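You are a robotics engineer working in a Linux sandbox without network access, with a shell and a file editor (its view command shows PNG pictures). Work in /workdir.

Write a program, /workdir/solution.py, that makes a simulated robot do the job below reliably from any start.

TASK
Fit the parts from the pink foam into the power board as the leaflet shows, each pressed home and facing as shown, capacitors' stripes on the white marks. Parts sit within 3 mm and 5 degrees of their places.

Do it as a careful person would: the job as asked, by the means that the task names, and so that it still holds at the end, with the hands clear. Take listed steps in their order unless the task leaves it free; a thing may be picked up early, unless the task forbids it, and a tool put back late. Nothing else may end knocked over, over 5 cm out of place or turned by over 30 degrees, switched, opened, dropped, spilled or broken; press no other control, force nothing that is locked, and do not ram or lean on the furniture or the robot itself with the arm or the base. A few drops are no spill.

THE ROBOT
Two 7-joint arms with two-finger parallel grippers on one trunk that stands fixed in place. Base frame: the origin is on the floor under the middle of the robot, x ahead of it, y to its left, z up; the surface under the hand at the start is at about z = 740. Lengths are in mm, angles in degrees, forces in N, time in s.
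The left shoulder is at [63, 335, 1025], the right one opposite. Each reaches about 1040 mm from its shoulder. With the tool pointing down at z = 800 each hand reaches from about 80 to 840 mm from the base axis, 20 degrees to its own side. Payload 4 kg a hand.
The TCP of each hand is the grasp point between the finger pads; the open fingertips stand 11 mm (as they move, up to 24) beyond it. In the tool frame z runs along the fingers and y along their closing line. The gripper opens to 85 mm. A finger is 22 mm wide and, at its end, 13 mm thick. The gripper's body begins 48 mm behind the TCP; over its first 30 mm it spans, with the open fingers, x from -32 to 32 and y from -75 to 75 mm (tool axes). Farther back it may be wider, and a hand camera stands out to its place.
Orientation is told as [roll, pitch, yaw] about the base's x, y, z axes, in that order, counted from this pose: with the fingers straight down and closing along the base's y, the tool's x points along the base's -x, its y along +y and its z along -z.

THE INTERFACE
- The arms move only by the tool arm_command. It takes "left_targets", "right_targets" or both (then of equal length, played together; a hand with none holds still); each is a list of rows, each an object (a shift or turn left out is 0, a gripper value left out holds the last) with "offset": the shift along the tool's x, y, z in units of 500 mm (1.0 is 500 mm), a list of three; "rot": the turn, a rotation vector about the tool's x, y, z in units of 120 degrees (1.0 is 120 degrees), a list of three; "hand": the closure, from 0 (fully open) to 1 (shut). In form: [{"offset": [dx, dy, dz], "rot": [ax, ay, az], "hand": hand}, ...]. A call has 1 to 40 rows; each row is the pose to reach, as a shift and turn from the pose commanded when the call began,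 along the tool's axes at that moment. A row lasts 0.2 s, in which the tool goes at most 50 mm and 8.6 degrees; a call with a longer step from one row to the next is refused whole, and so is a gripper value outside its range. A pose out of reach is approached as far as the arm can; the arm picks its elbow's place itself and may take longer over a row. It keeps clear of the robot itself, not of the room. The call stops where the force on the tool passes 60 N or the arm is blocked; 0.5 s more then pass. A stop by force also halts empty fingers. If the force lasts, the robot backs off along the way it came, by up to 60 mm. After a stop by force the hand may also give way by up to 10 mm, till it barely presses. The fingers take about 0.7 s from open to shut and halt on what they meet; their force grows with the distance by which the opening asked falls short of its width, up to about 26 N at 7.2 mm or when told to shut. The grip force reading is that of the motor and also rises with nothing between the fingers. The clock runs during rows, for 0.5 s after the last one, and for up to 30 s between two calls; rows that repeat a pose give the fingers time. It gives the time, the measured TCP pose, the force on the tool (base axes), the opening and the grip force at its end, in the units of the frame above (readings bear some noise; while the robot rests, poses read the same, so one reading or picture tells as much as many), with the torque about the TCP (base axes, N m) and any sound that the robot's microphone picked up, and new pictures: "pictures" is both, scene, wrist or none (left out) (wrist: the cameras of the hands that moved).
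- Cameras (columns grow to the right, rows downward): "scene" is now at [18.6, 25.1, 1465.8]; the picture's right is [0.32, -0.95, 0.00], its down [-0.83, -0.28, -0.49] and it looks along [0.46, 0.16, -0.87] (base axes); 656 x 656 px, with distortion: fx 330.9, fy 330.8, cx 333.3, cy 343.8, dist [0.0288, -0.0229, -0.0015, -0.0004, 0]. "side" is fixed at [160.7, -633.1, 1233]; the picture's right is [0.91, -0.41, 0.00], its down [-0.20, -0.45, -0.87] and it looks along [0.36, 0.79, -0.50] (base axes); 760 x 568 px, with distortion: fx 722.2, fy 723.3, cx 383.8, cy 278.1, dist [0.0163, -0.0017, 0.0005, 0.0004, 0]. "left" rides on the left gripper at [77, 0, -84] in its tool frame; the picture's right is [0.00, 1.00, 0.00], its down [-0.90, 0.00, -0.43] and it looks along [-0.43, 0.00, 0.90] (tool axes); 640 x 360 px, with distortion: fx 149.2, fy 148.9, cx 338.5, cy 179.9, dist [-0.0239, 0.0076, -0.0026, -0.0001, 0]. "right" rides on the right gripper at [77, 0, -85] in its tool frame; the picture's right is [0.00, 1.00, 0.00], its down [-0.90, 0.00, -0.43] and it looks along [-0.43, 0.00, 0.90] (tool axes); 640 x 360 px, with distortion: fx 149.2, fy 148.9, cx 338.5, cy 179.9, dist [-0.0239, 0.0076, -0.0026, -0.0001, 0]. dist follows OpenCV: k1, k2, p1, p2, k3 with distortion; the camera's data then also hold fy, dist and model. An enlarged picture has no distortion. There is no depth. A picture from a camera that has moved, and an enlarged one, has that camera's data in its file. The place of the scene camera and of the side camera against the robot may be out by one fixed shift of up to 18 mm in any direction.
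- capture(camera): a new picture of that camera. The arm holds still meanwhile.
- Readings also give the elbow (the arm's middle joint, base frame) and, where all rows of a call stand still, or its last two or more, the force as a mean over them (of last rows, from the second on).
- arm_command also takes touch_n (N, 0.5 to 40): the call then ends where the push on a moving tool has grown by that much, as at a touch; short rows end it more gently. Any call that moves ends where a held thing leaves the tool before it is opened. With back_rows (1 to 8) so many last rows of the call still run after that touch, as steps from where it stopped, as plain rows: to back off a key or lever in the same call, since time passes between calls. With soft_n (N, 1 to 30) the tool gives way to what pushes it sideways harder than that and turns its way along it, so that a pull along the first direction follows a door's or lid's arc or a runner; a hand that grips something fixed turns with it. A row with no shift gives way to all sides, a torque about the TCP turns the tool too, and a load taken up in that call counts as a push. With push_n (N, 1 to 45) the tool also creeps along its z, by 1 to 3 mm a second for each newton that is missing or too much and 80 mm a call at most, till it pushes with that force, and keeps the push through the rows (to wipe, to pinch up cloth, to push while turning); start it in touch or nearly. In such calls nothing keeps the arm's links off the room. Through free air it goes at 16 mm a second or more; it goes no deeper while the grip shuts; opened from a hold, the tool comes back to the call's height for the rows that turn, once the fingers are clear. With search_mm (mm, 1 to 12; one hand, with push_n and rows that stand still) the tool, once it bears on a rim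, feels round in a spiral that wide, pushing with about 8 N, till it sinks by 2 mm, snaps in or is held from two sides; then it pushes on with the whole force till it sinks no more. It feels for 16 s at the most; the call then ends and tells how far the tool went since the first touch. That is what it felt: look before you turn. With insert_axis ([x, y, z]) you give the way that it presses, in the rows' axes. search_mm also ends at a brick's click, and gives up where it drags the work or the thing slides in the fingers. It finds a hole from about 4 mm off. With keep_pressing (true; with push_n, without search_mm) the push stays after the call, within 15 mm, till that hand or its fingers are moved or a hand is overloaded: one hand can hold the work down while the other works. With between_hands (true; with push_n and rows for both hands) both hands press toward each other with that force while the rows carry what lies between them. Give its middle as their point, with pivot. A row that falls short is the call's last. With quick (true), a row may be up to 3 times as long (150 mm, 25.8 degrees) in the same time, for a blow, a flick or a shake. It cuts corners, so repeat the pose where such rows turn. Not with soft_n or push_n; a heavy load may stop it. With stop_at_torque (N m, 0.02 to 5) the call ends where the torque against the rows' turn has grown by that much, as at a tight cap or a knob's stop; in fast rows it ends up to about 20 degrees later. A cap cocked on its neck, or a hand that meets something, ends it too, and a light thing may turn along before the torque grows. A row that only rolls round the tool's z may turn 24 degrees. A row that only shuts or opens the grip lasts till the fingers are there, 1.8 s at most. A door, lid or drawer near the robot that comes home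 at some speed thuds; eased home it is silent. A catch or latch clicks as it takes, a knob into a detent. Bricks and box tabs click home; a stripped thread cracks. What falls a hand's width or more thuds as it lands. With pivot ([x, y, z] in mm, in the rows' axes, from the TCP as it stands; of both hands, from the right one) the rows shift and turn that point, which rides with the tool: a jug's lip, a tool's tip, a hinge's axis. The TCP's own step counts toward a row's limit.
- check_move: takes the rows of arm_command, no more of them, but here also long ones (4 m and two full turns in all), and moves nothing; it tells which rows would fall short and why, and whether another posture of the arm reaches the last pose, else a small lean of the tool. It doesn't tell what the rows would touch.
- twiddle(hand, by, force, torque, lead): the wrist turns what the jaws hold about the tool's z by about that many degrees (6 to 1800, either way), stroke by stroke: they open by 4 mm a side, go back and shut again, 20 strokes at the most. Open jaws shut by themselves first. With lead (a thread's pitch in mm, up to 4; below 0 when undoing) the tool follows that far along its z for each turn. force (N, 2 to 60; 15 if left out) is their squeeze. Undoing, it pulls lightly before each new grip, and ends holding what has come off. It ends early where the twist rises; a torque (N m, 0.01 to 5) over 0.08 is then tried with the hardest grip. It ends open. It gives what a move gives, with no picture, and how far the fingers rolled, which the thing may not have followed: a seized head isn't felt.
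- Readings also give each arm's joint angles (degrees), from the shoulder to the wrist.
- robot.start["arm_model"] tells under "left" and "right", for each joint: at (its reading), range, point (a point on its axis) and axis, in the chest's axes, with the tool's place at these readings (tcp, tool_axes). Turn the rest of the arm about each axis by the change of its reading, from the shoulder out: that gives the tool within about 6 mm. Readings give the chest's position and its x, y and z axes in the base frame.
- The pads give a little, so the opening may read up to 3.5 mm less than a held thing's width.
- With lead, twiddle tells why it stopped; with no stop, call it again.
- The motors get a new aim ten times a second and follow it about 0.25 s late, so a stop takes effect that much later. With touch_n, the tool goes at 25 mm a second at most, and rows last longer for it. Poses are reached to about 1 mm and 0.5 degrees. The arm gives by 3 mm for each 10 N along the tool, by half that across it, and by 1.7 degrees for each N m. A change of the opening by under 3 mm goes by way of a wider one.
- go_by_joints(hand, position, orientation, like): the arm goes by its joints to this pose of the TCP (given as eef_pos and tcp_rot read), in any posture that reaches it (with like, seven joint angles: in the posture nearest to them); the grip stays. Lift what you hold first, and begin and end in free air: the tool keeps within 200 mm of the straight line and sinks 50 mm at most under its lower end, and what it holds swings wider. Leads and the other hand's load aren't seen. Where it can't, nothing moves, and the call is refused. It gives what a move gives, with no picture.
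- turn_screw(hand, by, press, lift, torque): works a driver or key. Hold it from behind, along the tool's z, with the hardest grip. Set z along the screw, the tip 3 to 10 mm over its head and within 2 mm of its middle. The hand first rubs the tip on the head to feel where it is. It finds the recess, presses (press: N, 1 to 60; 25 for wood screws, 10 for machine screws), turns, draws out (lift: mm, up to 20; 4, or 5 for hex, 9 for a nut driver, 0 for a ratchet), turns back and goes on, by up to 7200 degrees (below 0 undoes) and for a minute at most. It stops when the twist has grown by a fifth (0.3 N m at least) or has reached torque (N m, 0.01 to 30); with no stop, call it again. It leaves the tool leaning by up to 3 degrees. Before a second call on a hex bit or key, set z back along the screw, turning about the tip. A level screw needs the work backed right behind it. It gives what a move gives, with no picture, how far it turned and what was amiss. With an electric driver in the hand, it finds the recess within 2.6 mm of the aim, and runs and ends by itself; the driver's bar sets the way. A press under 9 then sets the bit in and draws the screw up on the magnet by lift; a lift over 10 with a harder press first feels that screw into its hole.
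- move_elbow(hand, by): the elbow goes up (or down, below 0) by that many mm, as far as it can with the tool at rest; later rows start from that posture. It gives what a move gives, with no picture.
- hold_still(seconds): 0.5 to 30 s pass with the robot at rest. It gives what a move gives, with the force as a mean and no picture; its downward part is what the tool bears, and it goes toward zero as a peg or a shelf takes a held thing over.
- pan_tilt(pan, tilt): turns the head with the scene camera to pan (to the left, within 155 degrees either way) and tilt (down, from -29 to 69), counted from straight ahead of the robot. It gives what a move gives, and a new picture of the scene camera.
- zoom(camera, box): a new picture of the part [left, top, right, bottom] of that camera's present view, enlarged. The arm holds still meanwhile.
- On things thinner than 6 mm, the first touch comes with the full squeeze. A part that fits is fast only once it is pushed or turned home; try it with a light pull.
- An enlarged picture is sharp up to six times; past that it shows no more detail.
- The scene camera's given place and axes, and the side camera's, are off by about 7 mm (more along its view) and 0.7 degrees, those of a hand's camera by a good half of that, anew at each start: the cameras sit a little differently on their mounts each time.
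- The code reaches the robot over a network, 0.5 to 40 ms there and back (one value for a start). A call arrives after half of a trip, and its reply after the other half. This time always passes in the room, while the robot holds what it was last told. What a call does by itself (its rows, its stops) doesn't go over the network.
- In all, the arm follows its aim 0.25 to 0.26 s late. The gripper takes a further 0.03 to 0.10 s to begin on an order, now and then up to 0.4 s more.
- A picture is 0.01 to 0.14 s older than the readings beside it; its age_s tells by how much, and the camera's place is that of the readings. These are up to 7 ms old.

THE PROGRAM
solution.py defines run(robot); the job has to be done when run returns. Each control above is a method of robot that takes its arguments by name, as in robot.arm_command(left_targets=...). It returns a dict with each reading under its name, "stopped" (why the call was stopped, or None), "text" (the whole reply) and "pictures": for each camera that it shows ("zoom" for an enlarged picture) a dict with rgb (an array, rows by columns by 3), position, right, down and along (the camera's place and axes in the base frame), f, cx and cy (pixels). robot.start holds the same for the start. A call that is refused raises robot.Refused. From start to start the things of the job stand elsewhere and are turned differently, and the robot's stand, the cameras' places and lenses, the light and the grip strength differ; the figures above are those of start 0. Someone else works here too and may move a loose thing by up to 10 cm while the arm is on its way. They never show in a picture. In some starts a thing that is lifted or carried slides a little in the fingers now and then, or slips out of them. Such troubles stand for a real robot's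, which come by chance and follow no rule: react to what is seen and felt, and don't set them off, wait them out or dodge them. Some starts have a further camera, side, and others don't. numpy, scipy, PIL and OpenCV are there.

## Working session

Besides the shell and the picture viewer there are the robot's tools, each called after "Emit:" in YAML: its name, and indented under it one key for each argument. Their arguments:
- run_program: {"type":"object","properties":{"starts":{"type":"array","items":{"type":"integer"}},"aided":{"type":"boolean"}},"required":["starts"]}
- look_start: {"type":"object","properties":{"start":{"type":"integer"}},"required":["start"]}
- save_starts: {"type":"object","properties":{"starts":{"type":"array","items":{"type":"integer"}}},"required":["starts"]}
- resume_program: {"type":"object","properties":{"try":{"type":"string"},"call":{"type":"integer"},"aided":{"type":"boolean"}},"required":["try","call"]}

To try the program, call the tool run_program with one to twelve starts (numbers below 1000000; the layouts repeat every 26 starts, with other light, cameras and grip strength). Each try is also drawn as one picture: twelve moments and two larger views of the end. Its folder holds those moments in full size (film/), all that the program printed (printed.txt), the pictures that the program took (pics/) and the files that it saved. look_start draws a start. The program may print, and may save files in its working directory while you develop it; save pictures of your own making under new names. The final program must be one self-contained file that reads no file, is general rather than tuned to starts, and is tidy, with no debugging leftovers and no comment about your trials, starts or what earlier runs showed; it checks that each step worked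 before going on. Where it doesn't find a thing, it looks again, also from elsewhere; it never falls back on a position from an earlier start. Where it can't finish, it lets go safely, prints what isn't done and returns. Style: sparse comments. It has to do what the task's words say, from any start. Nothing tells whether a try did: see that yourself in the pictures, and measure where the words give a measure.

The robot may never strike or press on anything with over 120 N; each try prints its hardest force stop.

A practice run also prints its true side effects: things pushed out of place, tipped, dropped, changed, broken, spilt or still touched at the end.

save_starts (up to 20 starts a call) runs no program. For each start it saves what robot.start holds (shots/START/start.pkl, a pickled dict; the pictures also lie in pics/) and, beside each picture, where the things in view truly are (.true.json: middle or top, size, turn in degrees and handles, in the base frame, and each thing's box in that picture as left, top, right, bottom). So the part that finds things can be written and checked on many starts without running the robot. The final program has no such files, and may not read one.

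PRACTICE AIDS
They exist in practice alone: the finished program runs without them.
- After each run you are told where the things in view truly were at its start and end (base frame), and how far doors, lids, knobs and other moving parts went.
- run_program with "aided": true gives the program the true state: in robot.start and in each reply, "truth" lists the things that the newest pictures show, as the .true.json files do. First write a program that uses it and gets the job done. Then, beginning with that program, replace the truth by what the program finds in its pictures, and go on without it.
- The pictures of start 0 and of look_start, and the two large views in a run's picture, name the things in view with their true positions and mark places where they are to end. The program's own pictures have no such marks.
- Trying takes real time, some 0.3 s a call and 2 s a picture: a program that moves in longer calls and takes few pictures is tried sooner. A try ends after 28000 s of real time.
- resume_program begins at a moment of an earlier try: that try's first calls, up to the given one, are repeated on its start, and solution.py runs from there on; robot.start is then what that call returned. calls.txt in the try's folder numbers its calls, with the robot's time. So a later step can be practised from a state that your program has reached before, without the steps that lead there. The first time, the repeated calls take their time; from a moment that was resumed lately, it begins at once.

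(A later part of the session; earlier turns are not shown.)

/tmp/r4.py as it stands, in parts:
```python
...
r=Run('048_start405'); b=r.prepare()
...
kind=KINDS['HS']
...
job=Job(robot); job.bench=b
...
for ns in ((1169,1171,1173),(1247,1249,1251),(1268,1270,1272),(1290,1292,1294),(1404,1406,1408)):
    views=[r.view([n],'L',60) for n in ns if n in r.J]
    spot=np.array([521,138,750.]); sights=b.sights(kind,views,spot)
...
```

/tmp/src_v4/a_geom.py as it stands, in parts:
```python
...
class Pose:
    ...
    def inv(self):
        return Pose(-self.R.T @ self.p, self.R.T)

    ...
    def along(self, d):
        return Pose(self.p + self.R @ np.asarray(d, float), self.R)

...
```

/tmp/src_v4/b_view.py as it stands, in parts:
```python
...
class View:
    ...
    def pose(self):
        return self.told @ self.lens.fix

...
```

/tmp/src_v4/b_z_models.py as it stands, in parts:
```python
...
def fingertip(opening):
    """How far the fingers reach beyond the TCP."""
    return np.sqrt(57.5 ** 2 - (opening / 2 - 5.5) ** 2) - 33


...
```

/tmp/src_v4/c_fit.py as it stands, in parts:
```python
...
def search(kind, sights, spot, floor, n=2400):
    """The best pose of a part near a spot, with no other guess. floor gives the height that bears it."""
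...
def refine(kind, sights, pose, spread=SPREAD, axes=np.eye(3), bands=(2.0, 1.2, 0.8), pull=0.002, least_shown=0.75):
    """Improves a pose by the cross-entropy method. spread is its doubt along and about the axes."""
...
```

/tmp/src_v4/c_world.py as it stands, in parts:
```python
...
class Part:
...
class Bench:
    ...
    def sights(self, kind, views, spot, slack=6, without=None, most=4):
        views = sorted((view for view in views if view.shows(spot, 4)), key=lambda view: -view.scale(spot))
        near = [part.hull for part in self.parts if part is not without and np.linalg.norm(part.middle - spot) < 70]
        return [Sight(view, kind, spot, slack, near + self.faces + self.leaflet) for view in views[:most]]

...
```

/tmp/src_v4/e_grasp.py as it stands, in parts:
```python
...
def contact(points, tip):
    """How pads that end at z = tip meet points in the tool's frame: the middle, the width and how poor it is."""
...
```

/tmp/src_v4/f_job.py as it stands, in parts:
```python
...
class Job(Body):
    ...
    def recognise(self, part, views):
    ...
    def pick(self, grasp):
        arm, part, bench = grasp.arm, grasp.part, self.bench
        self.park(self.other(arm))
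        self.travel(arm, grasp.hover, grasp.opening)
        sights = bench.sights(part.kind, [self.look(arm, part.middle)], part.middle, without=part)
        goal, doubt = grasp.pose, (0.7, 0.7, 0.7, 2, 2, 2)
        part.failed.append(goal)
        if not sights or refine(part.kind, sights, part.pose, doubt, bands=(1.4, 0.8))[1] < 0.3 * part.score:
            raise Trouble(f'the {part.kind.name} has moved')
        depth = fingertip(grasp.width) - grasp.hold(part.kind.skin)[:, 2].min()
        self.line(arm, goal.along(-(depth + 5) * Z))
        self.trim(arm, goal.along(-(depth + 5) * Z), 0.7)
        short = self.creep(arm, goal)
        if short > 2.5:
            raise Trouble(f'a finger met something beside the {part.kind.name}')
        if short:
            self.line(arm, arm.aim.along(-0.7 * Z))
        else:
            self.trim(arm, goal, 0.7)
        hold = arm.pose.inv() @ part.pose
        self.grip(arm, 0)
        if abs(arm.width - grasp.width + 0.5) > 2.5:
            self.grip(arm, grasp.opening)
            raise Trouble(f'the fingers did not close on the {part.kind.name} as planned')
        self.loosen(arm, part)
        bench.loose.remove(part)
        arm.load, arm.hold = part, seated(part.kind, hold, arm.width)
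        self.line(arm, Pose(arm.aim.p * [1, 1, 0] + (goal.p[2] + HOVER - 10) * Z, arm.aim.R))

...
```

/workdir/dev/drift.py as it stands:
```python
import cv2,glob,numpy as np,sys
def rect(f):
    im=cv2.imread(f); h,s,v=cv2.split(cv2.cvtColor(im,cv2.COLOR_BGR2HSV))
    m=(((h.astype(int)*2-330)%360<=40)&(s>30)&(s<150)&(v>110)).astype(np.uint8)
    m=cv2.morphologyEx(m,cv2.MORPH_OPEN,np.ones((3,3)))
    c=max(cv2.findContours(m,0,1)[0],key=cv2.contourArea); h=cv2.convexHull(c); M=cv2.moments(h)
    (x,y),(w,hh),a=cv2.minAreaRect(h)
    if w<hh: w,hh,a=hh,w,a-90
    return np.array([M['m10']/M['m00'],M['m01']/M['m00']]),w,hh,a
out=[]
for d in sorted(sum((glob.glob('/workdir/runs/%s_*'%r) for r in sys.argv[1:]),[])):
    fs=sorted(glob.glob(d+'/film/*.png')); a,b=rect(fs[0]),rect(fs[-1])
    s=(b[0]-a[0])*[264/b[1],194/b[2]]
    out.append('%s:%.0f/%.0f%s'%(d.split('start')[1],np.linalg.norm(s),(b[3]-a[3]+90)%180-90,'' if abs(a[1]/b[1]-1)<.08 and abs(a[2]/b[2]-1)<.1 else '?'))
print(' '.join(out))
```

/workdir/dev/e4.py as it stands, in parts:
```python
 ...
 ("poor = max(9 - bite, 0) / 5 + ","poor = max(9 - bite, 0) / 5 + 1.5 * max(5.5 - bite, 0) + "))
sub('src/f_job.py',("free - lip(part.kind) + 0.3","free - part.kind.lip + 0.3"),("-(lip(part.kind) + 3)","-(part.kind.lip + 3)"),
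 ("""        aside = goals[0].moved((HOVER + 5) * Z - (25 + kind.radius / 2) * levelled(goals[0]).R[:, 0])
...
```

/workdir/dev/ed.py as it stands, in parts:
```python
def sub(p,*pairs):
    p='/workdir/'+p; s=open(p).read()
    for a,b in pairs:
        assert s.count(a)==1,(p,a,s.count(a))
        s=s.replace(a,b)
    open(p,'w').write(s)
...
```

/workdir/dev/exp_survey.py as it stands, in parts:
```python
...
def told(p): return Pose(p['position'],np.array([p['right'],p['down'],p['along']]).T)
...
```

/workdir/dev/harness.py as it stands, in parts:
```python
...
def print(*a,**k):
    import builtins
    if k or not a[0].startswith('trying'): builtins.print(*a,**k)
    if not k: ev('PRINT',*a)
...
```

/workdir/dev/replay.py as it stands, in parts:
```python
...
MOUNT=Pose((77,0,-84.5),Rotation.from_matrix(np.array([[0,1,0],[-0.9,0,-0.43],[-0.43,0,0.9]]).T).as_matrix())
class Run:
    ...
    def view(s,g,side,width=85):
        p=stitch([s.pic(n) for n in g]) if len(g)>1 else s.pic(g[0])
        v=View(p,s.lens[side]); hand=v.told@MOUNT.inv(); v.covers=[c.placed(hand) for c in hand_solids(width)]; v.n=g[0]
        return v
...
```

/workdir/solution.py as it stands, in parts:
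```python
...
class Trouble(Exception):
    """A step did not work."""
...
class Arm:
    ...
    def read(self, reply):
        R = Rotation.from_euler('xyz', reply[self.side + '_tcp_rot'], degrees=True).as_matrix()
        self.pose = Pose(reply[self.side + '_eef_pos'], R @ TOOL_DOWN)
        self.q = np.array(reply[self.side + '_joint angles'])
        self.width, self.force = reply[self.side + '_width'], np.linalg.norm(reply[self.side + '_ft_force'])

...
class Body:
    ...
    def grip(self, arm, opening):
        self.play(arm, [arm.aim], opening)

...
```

```bash
cd /workdir && sed -i "s/views=\[r.view(\[n\],'L',60) for n in ns if n in r.J\]/views=[r.view([n],'R',60) for n in ns if n in r.J]/" /tmp/r4.py && cat >> /tmp/r4.py <<'E'
    
for ns,h,side in (((1169,1171,1173),1176,'L'),((1268,1270,1272),1276,'L'),((1268,1270,1272),1276,'R'),((1290,1292,1294),1297,'L'),((1404,1406,1408),1410,'R')):
    views=[r.view([n],'R',60) for n in ns if n in r.J]
    spot=np.array([526,138,750.]); sights=b.sights(kind,views,spot)
    part=Part(kind,b.search(kind,sights,spot)); b.loose=[part]; job.recognise(part,views)
    vw=r.view([h],side,50); goal=(vw.told@MOUNT.inv()).along(45*Z); own=goal.inv()(part.pose(kind.skin))
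    s=b.sights(kind,[vw],part.middle,without=part); p2,sc=refine(kind,s,part.pose,(0.7,0.7,0.7,2,2,2),bands=(1.4,0.8))
    print(h,side,goal.p,goal.R[:,2],'contact',np.round(contact(own,fingertip(40)),1),'bite',(fingertip(40)-own[:,2].min()).round(1),'seen shift',goal.R.T@(p2(kind.middle)-part.middle),round(sc,2))
    for sgn in (-1,1):
        m=own[(sgn*own[:,1]>18)&(np.abs(own[:,0])<11)]; print('     side',sgn,'bite',(fingertip(40)-m[:,2].min()).round(1) if len(m) else None)
E
dev/py /tmp/r4.py
```

```text
(1169, 1171, 1173) 0.25 [522.4 133.5 750.1] tilt 21.4 0.6 low 740.6 rests 1.0 headroom 0.4
    move left 8.8 [509.2 139.5 774.9] [ 0.1 -0.3 -0.9] bite 4.3
(1247, 1249, 1251) 0.25 [527.7 132.3 750.1] tilt 21.1 2.4 low 740.2 rests 1.0 headroom 0.0
    move left 8.7 [513.6 138.1 775.2] [ 0.1 -0.4 -0.9] bite 4.6
(1268, 1270, 1272) 0.26 [531.2 133.2 749.9] tilt 19.2 0.9 low 740.6 rests 1.0 headroom -0.6
    move left 5.6 [515.6 135.8 773.7] [ 0.1 -0.3 -0.9] bite 6.0
(1290, 1292, 1294) 0.25 [533.4 131.9 749.9] tilt 19.2 0.9 low 740.6 rests 1.0 headroom -0.6
    move left 5.5 [519.6 135.9 773.8] [ 0.1 -0.3 -0.9] bite 5.7
(1404, 1406, 1408) 0.26 [534.2 136.1 749.5] tilt 15.6 1.9 low 740.2 rests 1.0 headroom -0.5
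    move right 4.9 [522.3 139.1 774.4] [ 0.3 -0.2 -0.9] bite 7.4
1176 L [511.8 138.4 775.9] [ 0.1 -0.3 -0.9] contact [ 2.1 40.2  3.1] bite 4.5 seen shift [ 0.3  0.3 -0.9] 0.35
     side -1 bite 4.4
     side 1 bite 4.2
1276 L [508.6 133.9 775. ] [ 0.1 -0.3 -0.9] contact [-0.  40.   5.3] bite 4.8 seen shift [ 0.4  0.3 -1.5] 0.35
     side -1 bite 4.6
     side 1 bite 3.9
1276 R [508.6 133.9 775. ] [ 0.1 -0.3 -0.9] contact [-0.1 40.   4.7] bite 5.0 seen shift [-0.4 -0.6 -0.5] 0.23
     side -1 bite 4.7
     side 1 bite 4.4
1297 L [509.9 135.6 774.3] [ 0.1 -0.3 -0.9] contact [-2.6 40.   5.6] bite 4.8 seen shift [ 0.5 -3.2  0.4] 0.29
     side -1 bite 3.9
     side 1 bite None
1410 R [516.2 139.2 773.5] [ 0.3 -0.2 -0.9] contact [ 2.3 40.1  0.6] bite 6.2 seen shift [ 0.5 -0.1 -0.7] 0.36
     side -1 bite None
     side 1 bite 6.2
```

```bash
cd /workdir && grep -l "force on the tool passed" runs/0[34]*/printed.txt | tr '\n' ' '; echo; cat runs/039_*/printed.txt runs/045_*/printed.txt runs/047_*/printed.txt runs/048_*/printed.txt | sed -E 's/(mains|output|film|blue|green|bulk|electrolytic|standby|main|line) (capacitor|connector|transformer|choke)|relay|rectifier|heat sink/PART/g' | cut -c1-110 | sort | uniq -c | sort -rn | head -30
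```

```text
runs/030_start17/printed.txt runs/048_start405/printed.txt 
     46 all parts are fitted
     39 trying again: the PART is not where it was seen
     18 trying again: no PART was found
     18 trying again: a part slipped out of the fingers
     11 trying again: the PART sticks fast
      9 trying again: the fingers did not close on the PART as planned
      6 trying again: a finger met something beside the PART
      5 trying again: the PART has moved
      4 trying again: there is no way to hand the PART over
      3 trying again: the taking hand did not close on the PART as planned
      3 trying again: the PART is out of reach
      2 stopped: a step of the leaflet could not be finished
      1 trying again: there is no way to seat the PART
      1 trying again: the left arm was held up: stopped in row 1 (left hand): the held thing left the tool; the comman
      1 trying again: the left arm was held up: stopped in row 1 (left hand): the force on the tool passed its limit a
      1 trying again: the left arm was held up: stopped in row 1 (left hand): the arm was blocked (arm near the robot'
      1 trying again: the left arm was held up: None
      1 trying again: the left arm found no way
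      1 trying again: the PART was not recognised in the hand
      1 trying again: the PART could not be taken
      1 not fitted: PART, PART, PART, PART, PART, PART, PART, PART, PART, PART, PART, PART, PART, PART, PART, PART, PA
      1 not fitted: PART, PART, PART, PART, PART, PART
```

```bash
cd /workdir && cat > /tmp/e1.py <<'E'
from ed import *
sub('src/f_job.py',("""        self.grip(arm, 0)
        if abs(arm.width - grasp.width + 0.5) > 2.5:
            self.grip(arm, grasp.opening)
            raise Trouble(f'the fingers did not close on the {part.kind.name} as planned')
""","""        # Fingers that miss must not run on and wedge themselves against the ground.
        for opening in (grasp.width - 8, 0) if grasp.width > 14 else (0,):
            self.grip(arm, opening)
            if abs(arm.width - grasp.width + 0.5) > 2.5:
                self.grip(arm, grasp.opening)
                raise Trouble(f'the fingers did not close on the {part.kind.name} as planned')
"""))
E
dev/py /tmp/e1.py && python3 dev/build.py && diff /tmp/solution_v4.py solution.py; python3 -c "import ast;ast.parse(open('/workdir/solution.py').read())"; cp solution.py /tmp/solution_v5.py; rm -rf /tmp/src_v5; cp -r src /tmp/src_v5
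```

```text
2314 lines; long: 0
1879,1882c1879,1884
<         self.grip(arm, 0)
<         if abs(arm.width - grasp.width + 0.5) > 2.5:
<             self.grip(arm, grasp.opening)
<             raise Trouble(f'the fingers did not close on the {part.kind.name} as planned')
---
>         # Fingers that miss must not run on and wedge themselves against the ground.
>         for opening in (grasp.width - 8, 0) if grasp.width > 14 else (0,):
>             self.grip(arm, opening)
>             if abs(arm.width - grasp.width + 0.5) > 2.5:
>                 self.grip(arm, grasp.opening)
>                 raise Trouble(f'the fingers did not close on the {part.kind.name} as planned')
```

Emit:
run_program:
  starts: [411,412,413,414,415,416,417,418,419,420,421,422]

```text
start 411: the program ran to its end; ended at 1746 s after 1257 calls; force stops 0; side effects: none; picture: runs/050_start411/film.png
truly, at the start (base frame, mm): bare power board middle [440.0, 300.0, 755.0], turned -96.0 degrees; mains connector middle [522.0, -295.0, 745.0], turned 132.0 degrees; output connector middle [237.0, -167.0, 745.0], turned 14.0 degrees; mains capacitor middle [536.0, -31.0, 745.0], turned 149.0 degrees; mains capacitor middle [516.0, -112.0, 745.0], turned 20.0 degrees; film capacitor middle [291.0, 70.0, 744.0], turned 38.0 degrees; relay middle [219.0, -114.0, 747.0], turned 33.0 degrees; rectifier middle [393.0, -95.0, 760.0], turned -90.0 degrees; electrolytic capacitor middle [258.0, -228.0, 746.0], turned -89.0 degrees; electrolytic capacitor middle [231.0, -30.0, 746.0], turned 63.0 degrees; electrolytic capacitor middle [454.0, -265.0, 752.0], turned -6.0 degrees; electrolytic capacitor middle [384.0, -317.0, 748.0], turned 103.0 degrees; electrolytic capacitor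 middle [282.0, -310.0, 748.0], turned -44.0 degrees; line choke middle [308.0, -257.0, 762.0], turned 118.0 degrees; line choke middle [454.0, 44.0, 749.0], turned 25.0 degrees; standby transformer middle [248.0, 71.0, 751.0], turned -171.0 degrees
truly, at the end (base frame, mm): bare power board middle [440.0, 300.0, 755.0], turned -96.0 degrees; mains connector middle [389.0, 408.0, 773.0], turned -96.0 degrees; output connector middle [450.0, 195.0, 774.0], turned -96.0 degrees; mains capacitor middle [470.0, 395.0, 776.0], turned 84.0 degrees; mains capacitor middle [385.0, 369.0, 776.0], turned 84.0 degrees; film capacitor middle [425.0, 351.0, 775.0], turned 84.0 degrees; relay middle [380.0, 324.0, 777.0], turned -96.0 degrees; rectifier middle [507.0, 343.0, 777.0], turned 84.0 degrees; electrolytic capacitor middle [368.0, 204.0, 778.0], turned -96.0 degrees; electrolytic capacitor middle [372.0, 238.0, 778.0], turned -96.0 degrees; electrolytic capacitor middle [410.0, 201.0, 780.0], turned -96.0 degrees; electrolytic capacitor middle [414.0, 236.0, 780.0], turned -96.0 degrees; electrolytic capacitor middle [453.0, 232.0, 780.0], turned -96.0 degrees; line choke middle [430.0, 399.0, 779.0], turned 84.0 degrees; line choke middle [512.0, 391.0, 780.0], turned 84.0 degrees; standby transformer middle [376.0, 278.0, 777.0], turned -96.0 degrees
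all parts are fitted

start 412: the program ran to its end; ended at 1791 s after 1294 calls; force stops 0; side effects: none; picture: runs/050_start412/film.png
truly, at the start (base frame, mm): bare power board middle [487.0, 248.0, 755.0], turned 66.0 degrees; mains connector middle [349.0, -238.0, 745.0], turned 62.0 degrees; output connector middle [649.0, 41.0, 745.0], turned -107.0 degrees; mains capacitor middle [325.0, -7.0, 745.0], turned 32.0 degrees; mains capacitor middle [324.0, -97.0, 752.0], turned -7.0 degrees; film capacitor middle [624.0, -242.0, 744.0], turned 160.0 degrees; relay middle [346.0, -178.0, 747.0], turned -76.0 degrees; rectifier middle [494.0, -95.0, 760.0], turned -90.0 degrees; electrolytic capacitor middle [471.0, 29.0, 746.0], turned -1.0 degrees; electrolytic capacitor middle [323.0, -132.0, 747.0], turned 13.0 degrees; electrolytic capacitor middle [350.0, -299.0, 748.0], turned -162.0 degrees; electrolytic capacitor middle [452.0, 53.0, 748.0], turned -73.0 degrees; electrolytic capacitor middle [477.0, -278.0, 748.0], turned 75.0 degrees; line choke middle [330.0, -71.0, 749.0], turned 173.0 degrees; line choke middle [334.0, -317.0, 749.0], turned 21.0 degrees; standby transformer middle [656.0, -14.0, 751.0], turned -110.0 degrees
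truly, at the end (base frame, mm): bare power board middle [487.0, 248.0, 755.0], turned 66.0 degrees; mains connector middle [501.0, 128.0, 774.0], turned -114.0 degrees; output connector middle [512.0, 352.0, 773.0], turned 66.0 degrees; mains capacitor middle [518.0, 164.0, 776.0], turned -114.0 degrees; mains capacitor middle [429.0, 166.0, 776.0], turned -114.0 degrees; film capacitor middle [485.0, 194.0, 775.0], turned -114.0 degrees; relay middle [537.0, 206.0, 777.0], turned 66.0 degrees; rectifier middle [410.0, 228.0, 777.0], turned 66.0 degrees; electrolytic capacitor middle [586.0, 316.0, 778.0], turned 66.0 degrees; electrolytic capacitor middle [572.0, 285.0, 778.0], turned 66.0 degrees; electrolytic capacitor middle [496.0, 317.0, 780.0], turned 66.0 degrees; electrolytic capacitor middle [532.0, 300.0, 780.0], turned 66.0 degrees; electrolytic capacitor middle [547.0, 333.0, 780.0], turned 66.0 degrees; line choke middle [465.0, 150.0, 779.0], turned -114.0 degrees; line choke middle [391.0, 184.0, 779.0], turned 66.0 degrees; standby transformer middle [555.0, 249.0, 777.0], turned 66.0 degrees
trying again: the bulk capacitor sticks fast
all parts are fitted

start 413: the program ran to its end; ended at 1601 s after 1212 calls; force stops 0; side effects: none; picture: runs/050_start413/film.png
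truly, at the start (base frame, mm): bare power board middle [504.0, 301.0, 755.0], turned 98.0 degrees; mains connector middle [612.0, -245.0, 745.0], turned -105.0 degrees; output connector middle [650.0, -214.0, 745.0], turned -125.0 degrees; mains capacitor middle [366.0, 54.0, 745.0], turned -45.0 degrees; mains capacitor middle [443.0, -325.0, 745.0], turned 38.0 degrees; film capacitor middle [337.0, -218.0, 744.0], turned 88.0 degrees; relay middle [598.0, -11.0, 747.0], turned -153.0 degrees; rectifier middle [493.0, -95.0, 760.0], turned -90.0 degrees; electrolytic capacitor middle [443.0, -292.0, 746.0], turned -158.0 degrees; electrolytic capacitor middle [428.0, 51.0, 747.0], turned -103.0 degrees; electrolytic capacitor middle [483.0, -370.0, 748.0], turned -83.0 degrees; electrolytic capacitor middle [352.0, -311.0, 748.0], turned -151.0 degrees; electrolytic capacitor middle [344.0, -116.0, 748.0], turned -116.0 degrees; line choke middle [495.0, 37.0, 749.0], turned -163.0 degrees; line choke middle [617.0, -148.0, 749.0], turned 148.0 degrees; standby transformer middle [337.0, -17.0, 751.0], turned 177.0 degrees
truly, at the end (base frame, mm): bare power board middle [504.0, 301.0, 755.0], turned 98.0 degrees; mains connector middle [580.0, 207.0, 774.0], turned -82.0 degrees; output connector middle [470.0, 402.0, 773.0], turned 98.0 degrees; mains capacitor middle [498.0, 201.0, 776.0], turned -82.0 degrees; mains capacitor middle [574.0, 246.0, 776.0], turned 98.0 degrees; film capacitor middle [531.0, 254.0, 775.0], turned -82.0 degrees; relay middle [568.0, 291.0, 777.0], turned -82.0 degrees; rectifier middle [449.0, 243.0, 777.0], turned -82.0 degrees; electrolytic capacitor middle [552.0, 411.0, 778.0], turned 98.0 degrees; electrolytic capacitor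 middle [556.0, 377.0, 778.0], turned 98.0 degrees; electrolytic capacitor middle [510.0, 404.0, 780.0], turned 98.0 degrees; electrolytic capacitor middle [475.0, 363.0, 780.0], turned 98.0 degrees; electrolytic capacitor middle [515.0, 369.0, 780.0], turned 98.0 degrees; line choke middle [537.0, 207.0, 779.0], turned -82.0 degrees; line choke middle [456.0, 195.0, 779.0], turned -82.0 degrees; standby transformer middle [562.0, 337.0, 777.0], turned 98.0 degrees
all parts are fitted

start 414: the program ran to its end; ended at 1955 s after 1387 calls; force stops 0; side effects: none; picture: runs/050_start414/film.png
truly, at the start (base frame, mm): bare power board middle [407.0, 124.0, 755.0], turned -88.0 degrees; mains connector middle [574.0, -208.0, 745.0], turned 90.0 degrees; output connector middle [273.0, -155.0, 745.0], turned 136.0 degrees; mains capacitor middle [263.0, -319.0, 745.0], turned -75.0 degrees; mains capacitor middle [339.0, -409.0, 745.0], turned 110.0 degrees; film capacitor middle [313.0, -353.0, 749.0], turned -102.0 degrees; relay middle [559.0, -374.0, 747.0], turned 14.0 degrees; rectifier middle [443.0, -195.0, 760.0], turned -90.0 degrees; electrolytic capacitor middle [568.0, -64.0, 747.0], turned 33.0 degrees; electrolytic capacitor middle [558.0, -311.0, 747.0], turned 58.0 degrees; electrolytic capacitor middle [598.0, 90.0, 748.0], turned -42.0 degrees; electrolytic capacitor middle [550.0, 13.0, 748.0], turned 138.0 degrees; electrolytic capacitor middle [352.0, -64.0, 748.0], turned -38.0 degrees; line choke middle [355.0, -259.0, 762.0], turned 83.0 degrees; line choke middle [453.0, -65.0, 749.0], turned 171.0 degrees; standby transformer middle [598.0, -254.0, 751.0], turned -5.0 degrees
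truly, at the end (base frame, mm): bare power board middle [407.0, 124.0, 755.0], turned -88.0 degrees; mains connector middle [341.0, 224.0, 773.0], turned 92.0 degrees; output connector middle [431.0, 21.0, 774.0], turned 92.0 degrees; mains capacitor middle [423.0, 223.0, 776.0], turned -88.0 degrees; mains capacitor middle [343.0, 185.0, 776.0], turned 92.0 degrees; film capacitor middle [385.0, 172.0, 775.0], turned 92.0 degrees; relay middle [345.0, 139.0, 777.0], turned -88.0 degrees; rectifier middle [467.0, 176.0, 777.0], turned 92.0 degrees; electrolytic capacitor middle [348.0, 53.0, 778.0], turned -88.0 degrees; electrolytic capacitor middle [349.0, 18.0, 778.0], turned -88.0 degrees; electrolytic capacitor middle [390.0, 57.0, 780.0], turned -88.0 degrees; electrolytic capacitor middle [391.0, 20.0, 780.0], turned -88.0 degrees; electrolytic capacitor middle [430.0, 58.0, 780.0], turned -88.0 degrees; line choke middle [465.0, 224.0, 779.0], turned -88.0 degrees; line choke middle [383.0, 221.0, 779.0], turned 92.0 degrees; standby transformer middle [346.0, 93.0, 777.0], turned -88.0 degrees
trying again: the line choke sticks fast
trying again: a part slipped out of the fingers
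trying again: the line choke is not where it was seen
all parts are fitted

start 415: the program ran to its end; ended at 1678 s after 1270 calls; force stops 0; side effects: none; picture: runs/050_start415/film.png
truly, at the start (base frame, mm): bare power board middle [465.0, 327.0, 755.0], turned 110.0 degrees; mains connector middle [573.0, -13.0, 745.0], turned 120.0 degrees; output connector middle [295.0, -81.0, 745.0], turned -65.0 degrees; mains capacitor middle [504.0, -321.0, 745.0], turned -126.0 degrees; mains capacitor middle [429.0, -310.0, 745.0], turned 174.0 degrees; film capacitor middle [334.0, -258.0, 744.0], turned -2.0 degrees; relay middle [567.0, -128.0, 747.0], turned 98.0 degrees; rectifier middle [443.0, -45.0, 760.0], turned -90.0 degrees; electrolytic capacitor middle [541.0, -82.0, 747.0], turned 126.0 degrees; electrolytic capacitor middle [408.0, -256.0, 746.0], turned -83.0 degrees; electrolytic capacitor middle [264.0, -145.0, 748.0], turned 96.0 degrees; electrolytic capacitor middle [583.0, 21.0, 748.0], turned 166.0 degrees; electrolytic capacitor middle [297.0, -205.0, 748.0], turned -176.0 degrees; line choke middle [487.0, 92.0, 749.0], turned 148.0 degrees; line choke middle [348.0, 145.0, 749.0], turned 53.0 degrees; standby transformer middle [292.0, 58.0, 751.0], turned -3.0 degrees
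truly, at the end (base frame, mm): bare power board middle [465.0, 327.0, 755.0], turned 110.0 degrees; mains connector middle [558.0, 251.0, 773.0], turned -70.0 degrees; output connector middle [411.0, 418.0, 773.0], turned -70.0 degrees; mains capacitor middle [479.0, 228.0, 776.0], turned 110.0 degrees; mains capacitor middle [545.0, 287.0, 776.0], turned 110.0 degrees; film capacitor middle [501.0, 286.0, 776.0], turned 110.0 degrees; relay middle [529.0, 331.0, 777.0], turned -70.0 degrees; rectifier middle [423.0, 259.0, 777.0], turned -70.0 degrees; electrolytic capacitor middle [489.0, 444.0, 778.0], turned 110.0 degrees; electrolytic capacitor middle [501.0, 412.0, 778.0], turned 110.0 degrees; electrolytic capacitor middle [462.0, 396.0, 780.0], turned 110.0 degrees; electrolytic capacitor middle [424.0, 383.0, 780.0], turned 110.0 degrees; electrolytic capacitor middle [450.0, 430.0, 780.0], turned 110.0 degrees; line choke middle [439.0, 214.0, 779.0], turned -70.0 degrees; line choke middle [516.0, 242.0, 779.0], turned -70.0 degrees; standby transformer middle [514.0, 374.0, 777.0], turned 110.0 degrees
trying again: the mains capacitor has moved
trying again: the mains capacitor is not where it was seen
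trying again: a part slipped out of the fingers
trying again: the left arm found no way
all parts are fitted

start 416: the program ran to its end; ended at 1627 s after 1169 calls; force stops 0; side effects: none; picture: runs/050_start416/film.png
truly, at the start (base frame, mm): bare power board middle [434.0, 380.0, 755.0], turned -143.0 degrees; mains connector middle [585.0, 53.0, 745.0], turned -49.0 degrees; output connector middle [291.0, 68.0, 745.0], turned -157.0 degrees; mains capacitor middle [356.0, -156.0, 759.0], turned -28.0 degrees; mains capacitor middle [554.0, 177.0, 745.0], turned -67.0 degrees; film capacitor middle [310.0, -204.0, 744.0], turned 28.0 degrees; relay middle [593.0, -47.0, 747.0], turned -101.0 degrees; rectifier middle [443.0, 5.0, 760.0], turned -90.0 degrees; electrolytic capacitor middle [520.0, 30.0, 761.0], turned -90.0 degrees; electrolytic capacitor middle [449.0, 145.0, 747.0], turned 79.0 degrees; electrolytic capacitor middle [266.0, 24.0, 748.0], turned 142.0 degrees; electrolytic capacitor middle [307.0, 140.0, 748.0], turned 120.0 degrees; electrolytic capacitor middle [485.0, 166.0, 748.0], turned 96.0 degrees; line choke middle [301.0, -5.0, 749.0], turned -80.0 degrees; line choke middle [366.0, -200.0, 749.0], turned 35.0 degrees; standby transformer middle [551.0, -53.0, 751.0], turned 56.0 degrees
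truly, at the end (base frame, mm): bare power board middle [435.0, 380.0, 755.0], turned -143.0 degrees; mains connector middle [481.0, 492.0, 774.0], turned 37.0 degrees; output connector middle [363.0, 302.0, 773.0], turned -143.0 degrees; mains capacitor middle [449.0, 468.0, 776.0], turned 37.0 degrees; mains capacitor middle [525.0, 423.0, 776.0], turned -143.0 degrees; film capacitor middle [463.0, 426.0, 775.0], turned 37.0 degrees; relay middle [412.0, 441.0, 777.0], turned 37.0 degrees; rectifier middle [512.0, 361.0, 777.0], turned 37.0 degrees; electrolytic capacitor middle [343.0, 389.0, 778.0], turned -143.0 degrees; electrolytic capacitor middle [316.0, 369.0, 778.0], turned -143.0 degrees; electrolytic capacitor middle [394.0, 325.0, 780.0], turned -143.0 degrees; electrolytic capacitor middle [370.0, 357.0, 780.0], turned -143.0 degrees; electrolytic capacitor middle [341.0, 335.0, 780.0], turned -143.0 degrees; line choke middle [550.0, 389.0, 779.0], turned -143.0 degrees; line choke middle [501.0, 455.0, 779.0], turned -143.0 degrees; standby transformer middle [375.0, 413.0, 777.0], turned -143.0 degrees
trying again: a finger met something beside the line choke
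all parts are fitted

start 417: the program ran to its end; ended at 1545 s after 1155 calls; force stops 0; side effects: none; picture: runs/050_start417/film.png
truly, at the start (base frame, mm): bare power board middle [507.0, 209.0, 755.0], turned 87.0 degrees; mains connector middle [531.0, -140.0, 747.0], turned -141.0 degrees; output connector middle [288.0, 83.0, 745.0], turned 129.0 degrees; mains capacitor middle [553.0, -2.0, 745.0], turned 128.0 degrees; mains capacitor middle [278.0, -294.0, 745.0], turned 75.0 degrees; film capacitor middle [358.0, -359.0, 744.0], turned 148.0 degrees; relay middle [464.0, -358.0, 747.0], turned 160.0 degrees; rectifier middle [443.0, -145.0, 760.0], turned -90.0 degrees; electrolytic capacitor middle [264.0, -256.0, 747.0], turned 136.0 degrees; electrolytic capacitor middle [281.0, -77.0, 746.0], turned 62.0 degrees; electrolytic capacitor middle [557.0, -122.0, 748.0], turned 92.0 degrees; electrolytic capacitor middle [290.0, -202.0, 748.0], turned -89.0 degrees; electrolytic capacitor middle [347.0, 90.0, 748.0], turned 46.0 degrees; line choke middle [600.0, -218.0, 749.0], turned -38.0 degrees; line choke middle [272.0, -174.0, 749.0], turned 154.0 degrees; standby transformer middle [487.0, 23.0, 751.0], turned 56.0 degrees
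truly, at the end (base frame, mm): bare power board middle [507.0, 209.0, 755.0], turned 87.0 degrees; mains connector middle [564.0, 103.0, 773.0], turned 87.0 degrees; output connector middle [492.0, 314.0, 773.0], turned 87.0 degrees; mains capacitor middle [566.0, 142.0, 776.0], turned -93.0 degrees; mains capacitor middle [482.0, 112.0, 776.0], turned -93.0 degrees; film capacitor middle [525.0, 158.0, 775.0], turned 87.0 degrees; relay middle [568.0, 188.0, 777.0], turned 87.0 degrees; rectifier middle [443.0, 162.0, 777.0], turned 87.0 degrees; electrolytic capacitor middle [574.0, 308.0, 778.0], turned 87.0 degrees; electrolytic capacitor middle [572.0, 274.0, 778.0], turned 87.0 degrees; electrolytic capacitor middle [532.0, 310.0, 780.0], turned 87.0 degrees; electrolytic capacitor middle [490.0, 275.0, 780.0], turned 87.0 degrees; electrolytic capacitor middle [530.0, 274.0, 780.0], turned 87.0 degrees; line choke middle [522.0, 110.0, 779.0], turned 87.0 degrees; line choke middle [440.0, 114.0, 779.0], turned -93.0 degrees; standby transformer middle [570.0, 234.0, 777.0], turned 87.0 degrees
all parts are fitted

start 418: the program ran to its end; ended at 1837 s after 1319 calls; force stops 0; side effects: none; picture: runs/050_start418/film.png
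truly, at the start (base frame, mm): bare power board middle [459.0, 258.0, 755.0], turned 74.0 degrees; mains connector middle [318.0, -354.0, 745.0], turned 167.0 degrees; output connector middle [568.0, 47.0, 745.0], turned -165.0 degrees; mains capacitor middle [327.0, 52.0, 745.0], turned 38.0 degrees; mains capacitor middle [343.0, -288.0, 745.0], turned -170.0 degrees; film capacitor middle [601.0, -12.0, 744.0], turned -12.0 degrees; relay middle [300.0, -157.0, 747.0], turned -134.0 degrees; rectifier middle [443.0, -95.0, 760.0], turned -90.0 degrees; electrolytic capacitor middle [562.0, 12.0, 747.0], turned 114.0 degrees; electrolytic capacitor middle [474.0, -310.0, 747.0], turned -170.0 degrees; electrolytic capacitor middle [491.0, -60.0, 764.0], turned -65.0 degrees; electrolytic capacitor middle [587.0, -288.0, 748.0], turned -123.0 degrees; electrolytic capacitor middle [266.0, -212.0, 748.0], turned 125.0 degrees; line choke middle [549.0, -184.0, 749.0], turned 91.0 degrees; line choke middle [302.0, -22.0, 749.0], turned -72.0 degrees; standby transformer middle [297.0, -244.0, 751.0], turned -59.0 degrees
truly, at the end (base frame, mm): bare power board middle [459.0, 258.0, 755.0], turned 74.0 degrees; mains connector middle [490.0, 142.0, 773.0], turned -106.0 degrees; output connector middle [469.0, 364.0, 774.0], turned -106.0 degrees; mains capacitor middle [501.0, 179.0, 776.0], turned -106.0 degrees; mains capacitor middle [413.0, 169.0, 776.0], turned 74.0 degrees; film capacitor middle [464.0, 204.0, 776.0], turned -106.0 degrees; relay middle [514.0, 223.0, 777.0], turned -106.0 degrees; rectifier middle [386.0, 227.0, 777.0], turned 74.0 degrees; electrolytic capacitor middle [547.0, 339.0, 778.0], turned 74.0 degrees; electrolytic capacitor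 middle [537.0, 306.0, 778.0], turned 74.0 degrees; electrolytic capacitor middle [506.0, 351.0, 780.0], turned 74.0 degrees; electrolytic capacitor middle [496.0, 316.0, 780.0], turned 74.0 degrees; electrolytic capacitor middle [458.0, 327.0, 780.0], turned 74.0 degrees; line choke middle [451.0, 158.0, 779.0], turned 74.0 degrees; line choke middle [372.0, 181.0, 779.0], turned -106.0 degrees; standby transformer middle [526.0, 268.0, 777.0], turned 74.0 degrees
all parts are fitted

start 419: the program ran to its end; ended at 1697 s after 1220 calls; force stops 0; side effects: none; picture: runs/050_start419/film.png
truly, at the start (base frame, mm): bare power board middle [423.0, 320.0, 755.0], turned -173.0 degrees; mains connector middle [299.0, -2.0, 745.0], turned -57.0 degrees; output connector middle [327.0, 84.0, 745.0], turned 47.0 degrees; mains capacitor middle [284.0, -136.0, 745.0], turned 123.0 degrees; mains capacitor middle [477.0, -206.0, 760.0], turned -28.0 degrees; film capacitor middle [586.0, -79.0, 744.0], turned 99.0 degrees; relay middle [337.0, 140.0, 747.0], turned -6.0 degrees; rectifier middle [443.0, -45.0, 760.0], turned -90.0 degrees; electrolytic capacitor middle [547.0, 20.0, 746.0], turned 39.0 degrees; electrolytic capacitor middle [289.0, 127.0, 746.0], turned 31.0 degrees; electrolytic capacitor middle [291.0, 52.0, 748.0], turned -74.0 degrees; electrolytic capacitor middle [289.0, -99.0, 748.0], turned -155.0 degrees; electrolytic capacitor middle [321.0, -309.0, 748.0], turned -139.0 degrees; line choke middle [621.0, 66.0, 749.0], turned -87.0 degrees; line choke middle [567.0, -51.0, 749.0], turned -118.0 degrees; standby transformer middle [411.0, 99.0, 751.0], turned -92.0 degrees
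truly, at the end (base frame, mm): bare power board middle [423.0, 319.0, 755.0], turned -173.0 degrees; mains connector middle [518.0, 393.0, 773.0], turned 7.0 degrees; output connector middle [323.0, 287.0, 774.0], turned 7.0 degrees; mains capacitor middle [523.0, 311.0, 776.0], turned -173.0 degrees; mains capacitor middle [479.0, 389.0, 776.0], turned 7.0 degrees; film capacitor middle [471.0, 345.0, 775.0], turned -173.0 degrees; relay middle [434.0, 383.0, 777.0], turned 7.0 degrees; rectifier middle [481.0, 264.0, 777.0], turned 7.0 degrees; electrolytic capacitor middle [314.0, 369.0, 778.0], turned -173.0 degrees; electrolytic capacitor middle [349.0, 373.0, 778.0], turned -173.0 degrees; electrolytic capacitor middle [320.0, 327.0, 780.0], turned -173.0 degrees; electrolytic capacitor middle [360.0, 292.0, 780.0], turned -173.0 degrees; electrolytic capacitor middle [356.0, 331.0, 780.0], turned -173.0 degrees; line choke middle [519.0, 351.0, 779.0], turned 7.0 degrees; line choke middle [528.0, 270.0, 779.0], turned -173.0 degrees; standby transformer middle [389.0, 378.0, 777.0], turned -173.0 degrees
all parts are fitted

start 420: the program ran to its end; ended at 1545 s after 1161 calls; force stops 0; side effects: none; picture: runs/050_start420/film.png
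truly, at the start (base frame, mm): bare power board middle [459.0, 294.0, 755.0], turned 95.0 degrees; mains connector middle [504.0, 40.0, 745.0], turned -8.0 degrees; output connector middle [486.0, 65.0, 745.0], turned -59.0 degrees; mains capacitor middle [642.0, -143.0, 745.0], turned -15.0 degrees; mains capacitor middle [364.0, 104.0, 745.0], turned -108.0 degrees; film capacitor middle [347.0, -115.0, 744.0], turned 176.0 degrees; relay middle [317.0, -3.0, 747.0], turned 144.0 degrees; rectifier middle [493.0, -95.0, 760.0], turned -90.0 degrees; electrolytic capacitor middle [402.0, 114.0, 747.0], turned 9.0 degrees; electrolytic capacitor middle [649.0, -78.0, 747.0], turned -45.0 degrees; electrolytic capacitor middle [344.0, 58.0, 748.0], turned -84.0 degrees; electrolytic capacitor middle [387.0, 14.0, 763.0], turned -29.0 degrees; electrolytic capacitor middle [344.0, -277.0, 748.0], turned -175.0 degrees; line choke middle [572.0, 37.0, 749.0], turned -180.0 degrees; line choke middle [345.0, -235.0, 749.0], turned 98.0 degrees; standby transformer middle [500.0, -285.0, 751.0], turned -95.0 degrees
truly, at the end (base frame, mm): bare power board middle [459.0, 294.0, 755.0], turned 95.0 degrees; mains connector middle [530.0, 196.0, 773.0], turned 95.0 degrees; output connector middle [430.0, 395.0, 774.0], turned -85.0 degrees; mains capacitor middle [448.0, 194.0, 776.0], turned 95.0 degrees; mains capacitor middle [526.0, 235.0, 776.0], turned 95.0 degrees; film capacitor middle [483.0, 245.0, 775.0], turned -85.0 degrees; relay middle [522.0, 281.0, 777.0], turned 95.0 degrees; rectifier middle [402.0, 238.0, 777.0], turned -85.0 degrees; electrolytic capacitor middle [515.0, 366.0, 778.0], turned 95.0 degrees; electrolytic capacitor middle [512.0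, 401.0, 778.0], turned 95.0 degrees; electrolytic capacitor middle [473.0, 361.0, 780.0], turned 95.0 degrees; electrolytic capacitor middle [433.0, 357.0, 780.0], turned 95.0 degrees; electrolytic capacitor middle [470.0, 397.0, 780.0], turned 95.0 degrees; line choke middle [406.0, 191.0, 779.0], turned -85.0 degrees; line choke middle [487.0, 198.0, 779.0], turned -85.0 degrees; standby transformer middle [518.0, 327.0, 777.0], turned 95.0 degrees
all parts are fitted

start 421: the program ran to its end; ended at 1753 s after 1238 calls; force stops 0; side effects: none; picture: runs/050_start421/film.png
truly, at the start (base frame, mm): bare power board middle [455.0, 186.0, 755.0], turned -84.0 degrees; mains connector middle [611.0, -236.0, 745.0], turned 23.0 degrees; output connector middle [315.0, 17.0, 745.0], turned -22.0 degrees; mains capacitor middle [585.0, -164.0, 745.0], turned -143.0 degrees; mains capacitor middle [591.0, -67.0, 745.0], turned 15.0 degrees; film capacitor middle [513.0, -381.0, 744.0], turned -72.0 degrees; relay middle [310.0, -371.0, 747.0], turned 141.0 degrees; rectifier middle [443.0, -145.0, 760.0], turned -90.0 degrees; electrolytic capacitor middle [280.0, -244.0, 747.0], turned 136.0 degrees; electrolytic capacitor middle [536.0, -167.0, 746.0], turned -156.0 degrees; electrolytic capacitor middle [402.0, 20.0, 748.0], turned -77.0 degrees; electrolytic capacitor middle [274.0, 64.0, 748.0], turned 54.0 degrees; electrolytic capacitor middle [546.0, -10.0, 748.0], turned 141.0 degrees; line choke middle [283.0, -176.0, 749.0], turned 26.0 degrees; line choke middle [456.0, -10.0, 749.0], turned 163.0 degrees; standby transformer middle [385.0, -308.0, 760.0], turned 72.0 degrees
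truly, at the end (base frame, mm): bare power board middle [455.0, 186.0, 755.0], turned -84.0 degrees; mains connector middle [383.0, 282.0, 774.0], turned 96.0 degrees; output connector middle [485.0, 84.0, 773.0], turned 96.0 degrees; mains capacitor middle [387.0, 244.0, 776.0], turned -84.0 degrees; mains capacitor middle [465.0, 285.0, 776.0], turned -84.0 degrees; film capacitor middle [430.0, 233.0, 775.0], turned -84.0 degrees; relay middle [392.0, 198.0, 777.0], turned -84.0 degrees; rectifier middle [512.0, 241.0, 777.0], turned -84.0 degrees; electrolytic capacitor middle [403.0, 79.0, 778.0], turned -84.0 degrees; electrolytic capacitor middle [400.0, 112.0, 778.0], turned -84.0 degrees; electrolytic capacitor middle [442.0, 118.0, 780.0], turned -84.0 degrees; electrolytic capacitor middle [481.0, 122.0, 780.0], turned -84.0 degrees; electrolytic capacitor middle [445.0, 82.0, 780.0], turned -84.0 degrees; line choke middle [426.0, 281.0, 779.0], turned -84.0 degrees; line choke middle [507.0, 289.0, 779.0], turned 96.0 degrees; standby transformer middle [396.0, 152.0, 777.0], turned -84.0 degrees
trying again: the right arm found no way
trying again: the right arm found no way
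trying again: the bulk capacitor does not sit as it should
all parts are fitted

start 422: the program ran to its end; ended at 1457 s after 1105 calls; force stops 0; side effects: none; picture: runs/050_start422/film.png
truly, at the start (base frame, mm): bare power board middle [373.0, 259.0, 755.0], turned -88.0 degrees; mains connector middle [242.0, -33.0, 745.0], turned -127.0 degrees; output connector middle [517.0, -238.0, 745.0], turned 9.0 degrees; mains capacitor middle [474.0, 86.0, 745.0], turned 8.0 degrees; mains capacitor middle [234.0, -215.0, 745.0], turned 115.0 degrees; film capacitor middle [538.0, -166.0, 744.0], turned 178.0 degrees; relay middle [394.0, -281.0, 747.0], turned 88.0 degrees; rectifier middle [393.0, -45.0, 760.0], turned -90.0 degrees; electrolytic capacitor middle [536.0, 108.0, 746.0], turned -172.0 degrees; electrolytic capacitor middle [510.0, -195.0, 747.0], turned -94.0 degrees; electrolytic capacitor middle [239.0, -141.0, 748.0], turned 88.0 degrees; electrolytic capacitor middle [243.0, 30.0, 748.0], turned -94.0 degrees; electrolytic capacitor middle [318.0, -244.0, 748.0], turned -88.0 degrees; line choke middle [357.0, -233.0, 749.0], turned 105.0 degrees; line choke middle [255.0, 64.0, 749.0], turned -171.0 degrees; standby transformer middle [514.0, -110.0, 751.0], turned 89.0 degrees
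truly, at the end (base frame, mm): bare power board middle [373.0, 259.0, 755.0], turned -88.0 degrees; mains connector middle [308.0, 359.0, 773.0], turned -88.0 degrees; output connector middle [397.0, 155.0, 773.0], turned -88.0 degrees; mains capacitor middle [309.0, 320.0, 776.0], turned 92.0 degrees; mains capacitor middle [390.0, 358.0, 776.0], turned 92.0 degrees; film capacitor middle [352.0, 308.0, 775.0], turned 92.0 degrees; relay middle [311.0, 275.0, 777.0], turned -88.0 degrees; rectifier middle [434.0, 311.0, 777.0], turned -88.0 degrees; electrolytic capacitor middle [315.0, 154.0, 778.0], turned -88.0 degrees; electrolytic capacitor middle [314.0, 189.0, 778.0], turned -88.0 degrees; electrolytic capacitor middle [356.0, 192.0, 780.0], turned -88.0 degrees; electrolytic capacitor middle [357.0, 156.0, 780.0], turned -88.0 degrees; electrolytic capacitor middle [396.0, 193.0, 780.0], turned -88.0 degrees; line choke middle [350.0, 356.0, 779.0], turned -88.0 degrees; line choke middle [432.0, 359.0, 779.0], turned -88.0 degrees; standby transformer middle [313.0, 229.0, 777.0], turned -88.0 degrees
all parts are fitted
```

```bash
cd /workdir; dev/py ends2.py '050_*' | tail -5; python3 dev/drift.py 050
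```

```text
411:1/2 412:17/-2 413:0/0 414:1/1 415:0/0 416:6/-4 417:0/0 418:0/-0 419:1/0 420:1/0 421:0/0 422:1/-0
```

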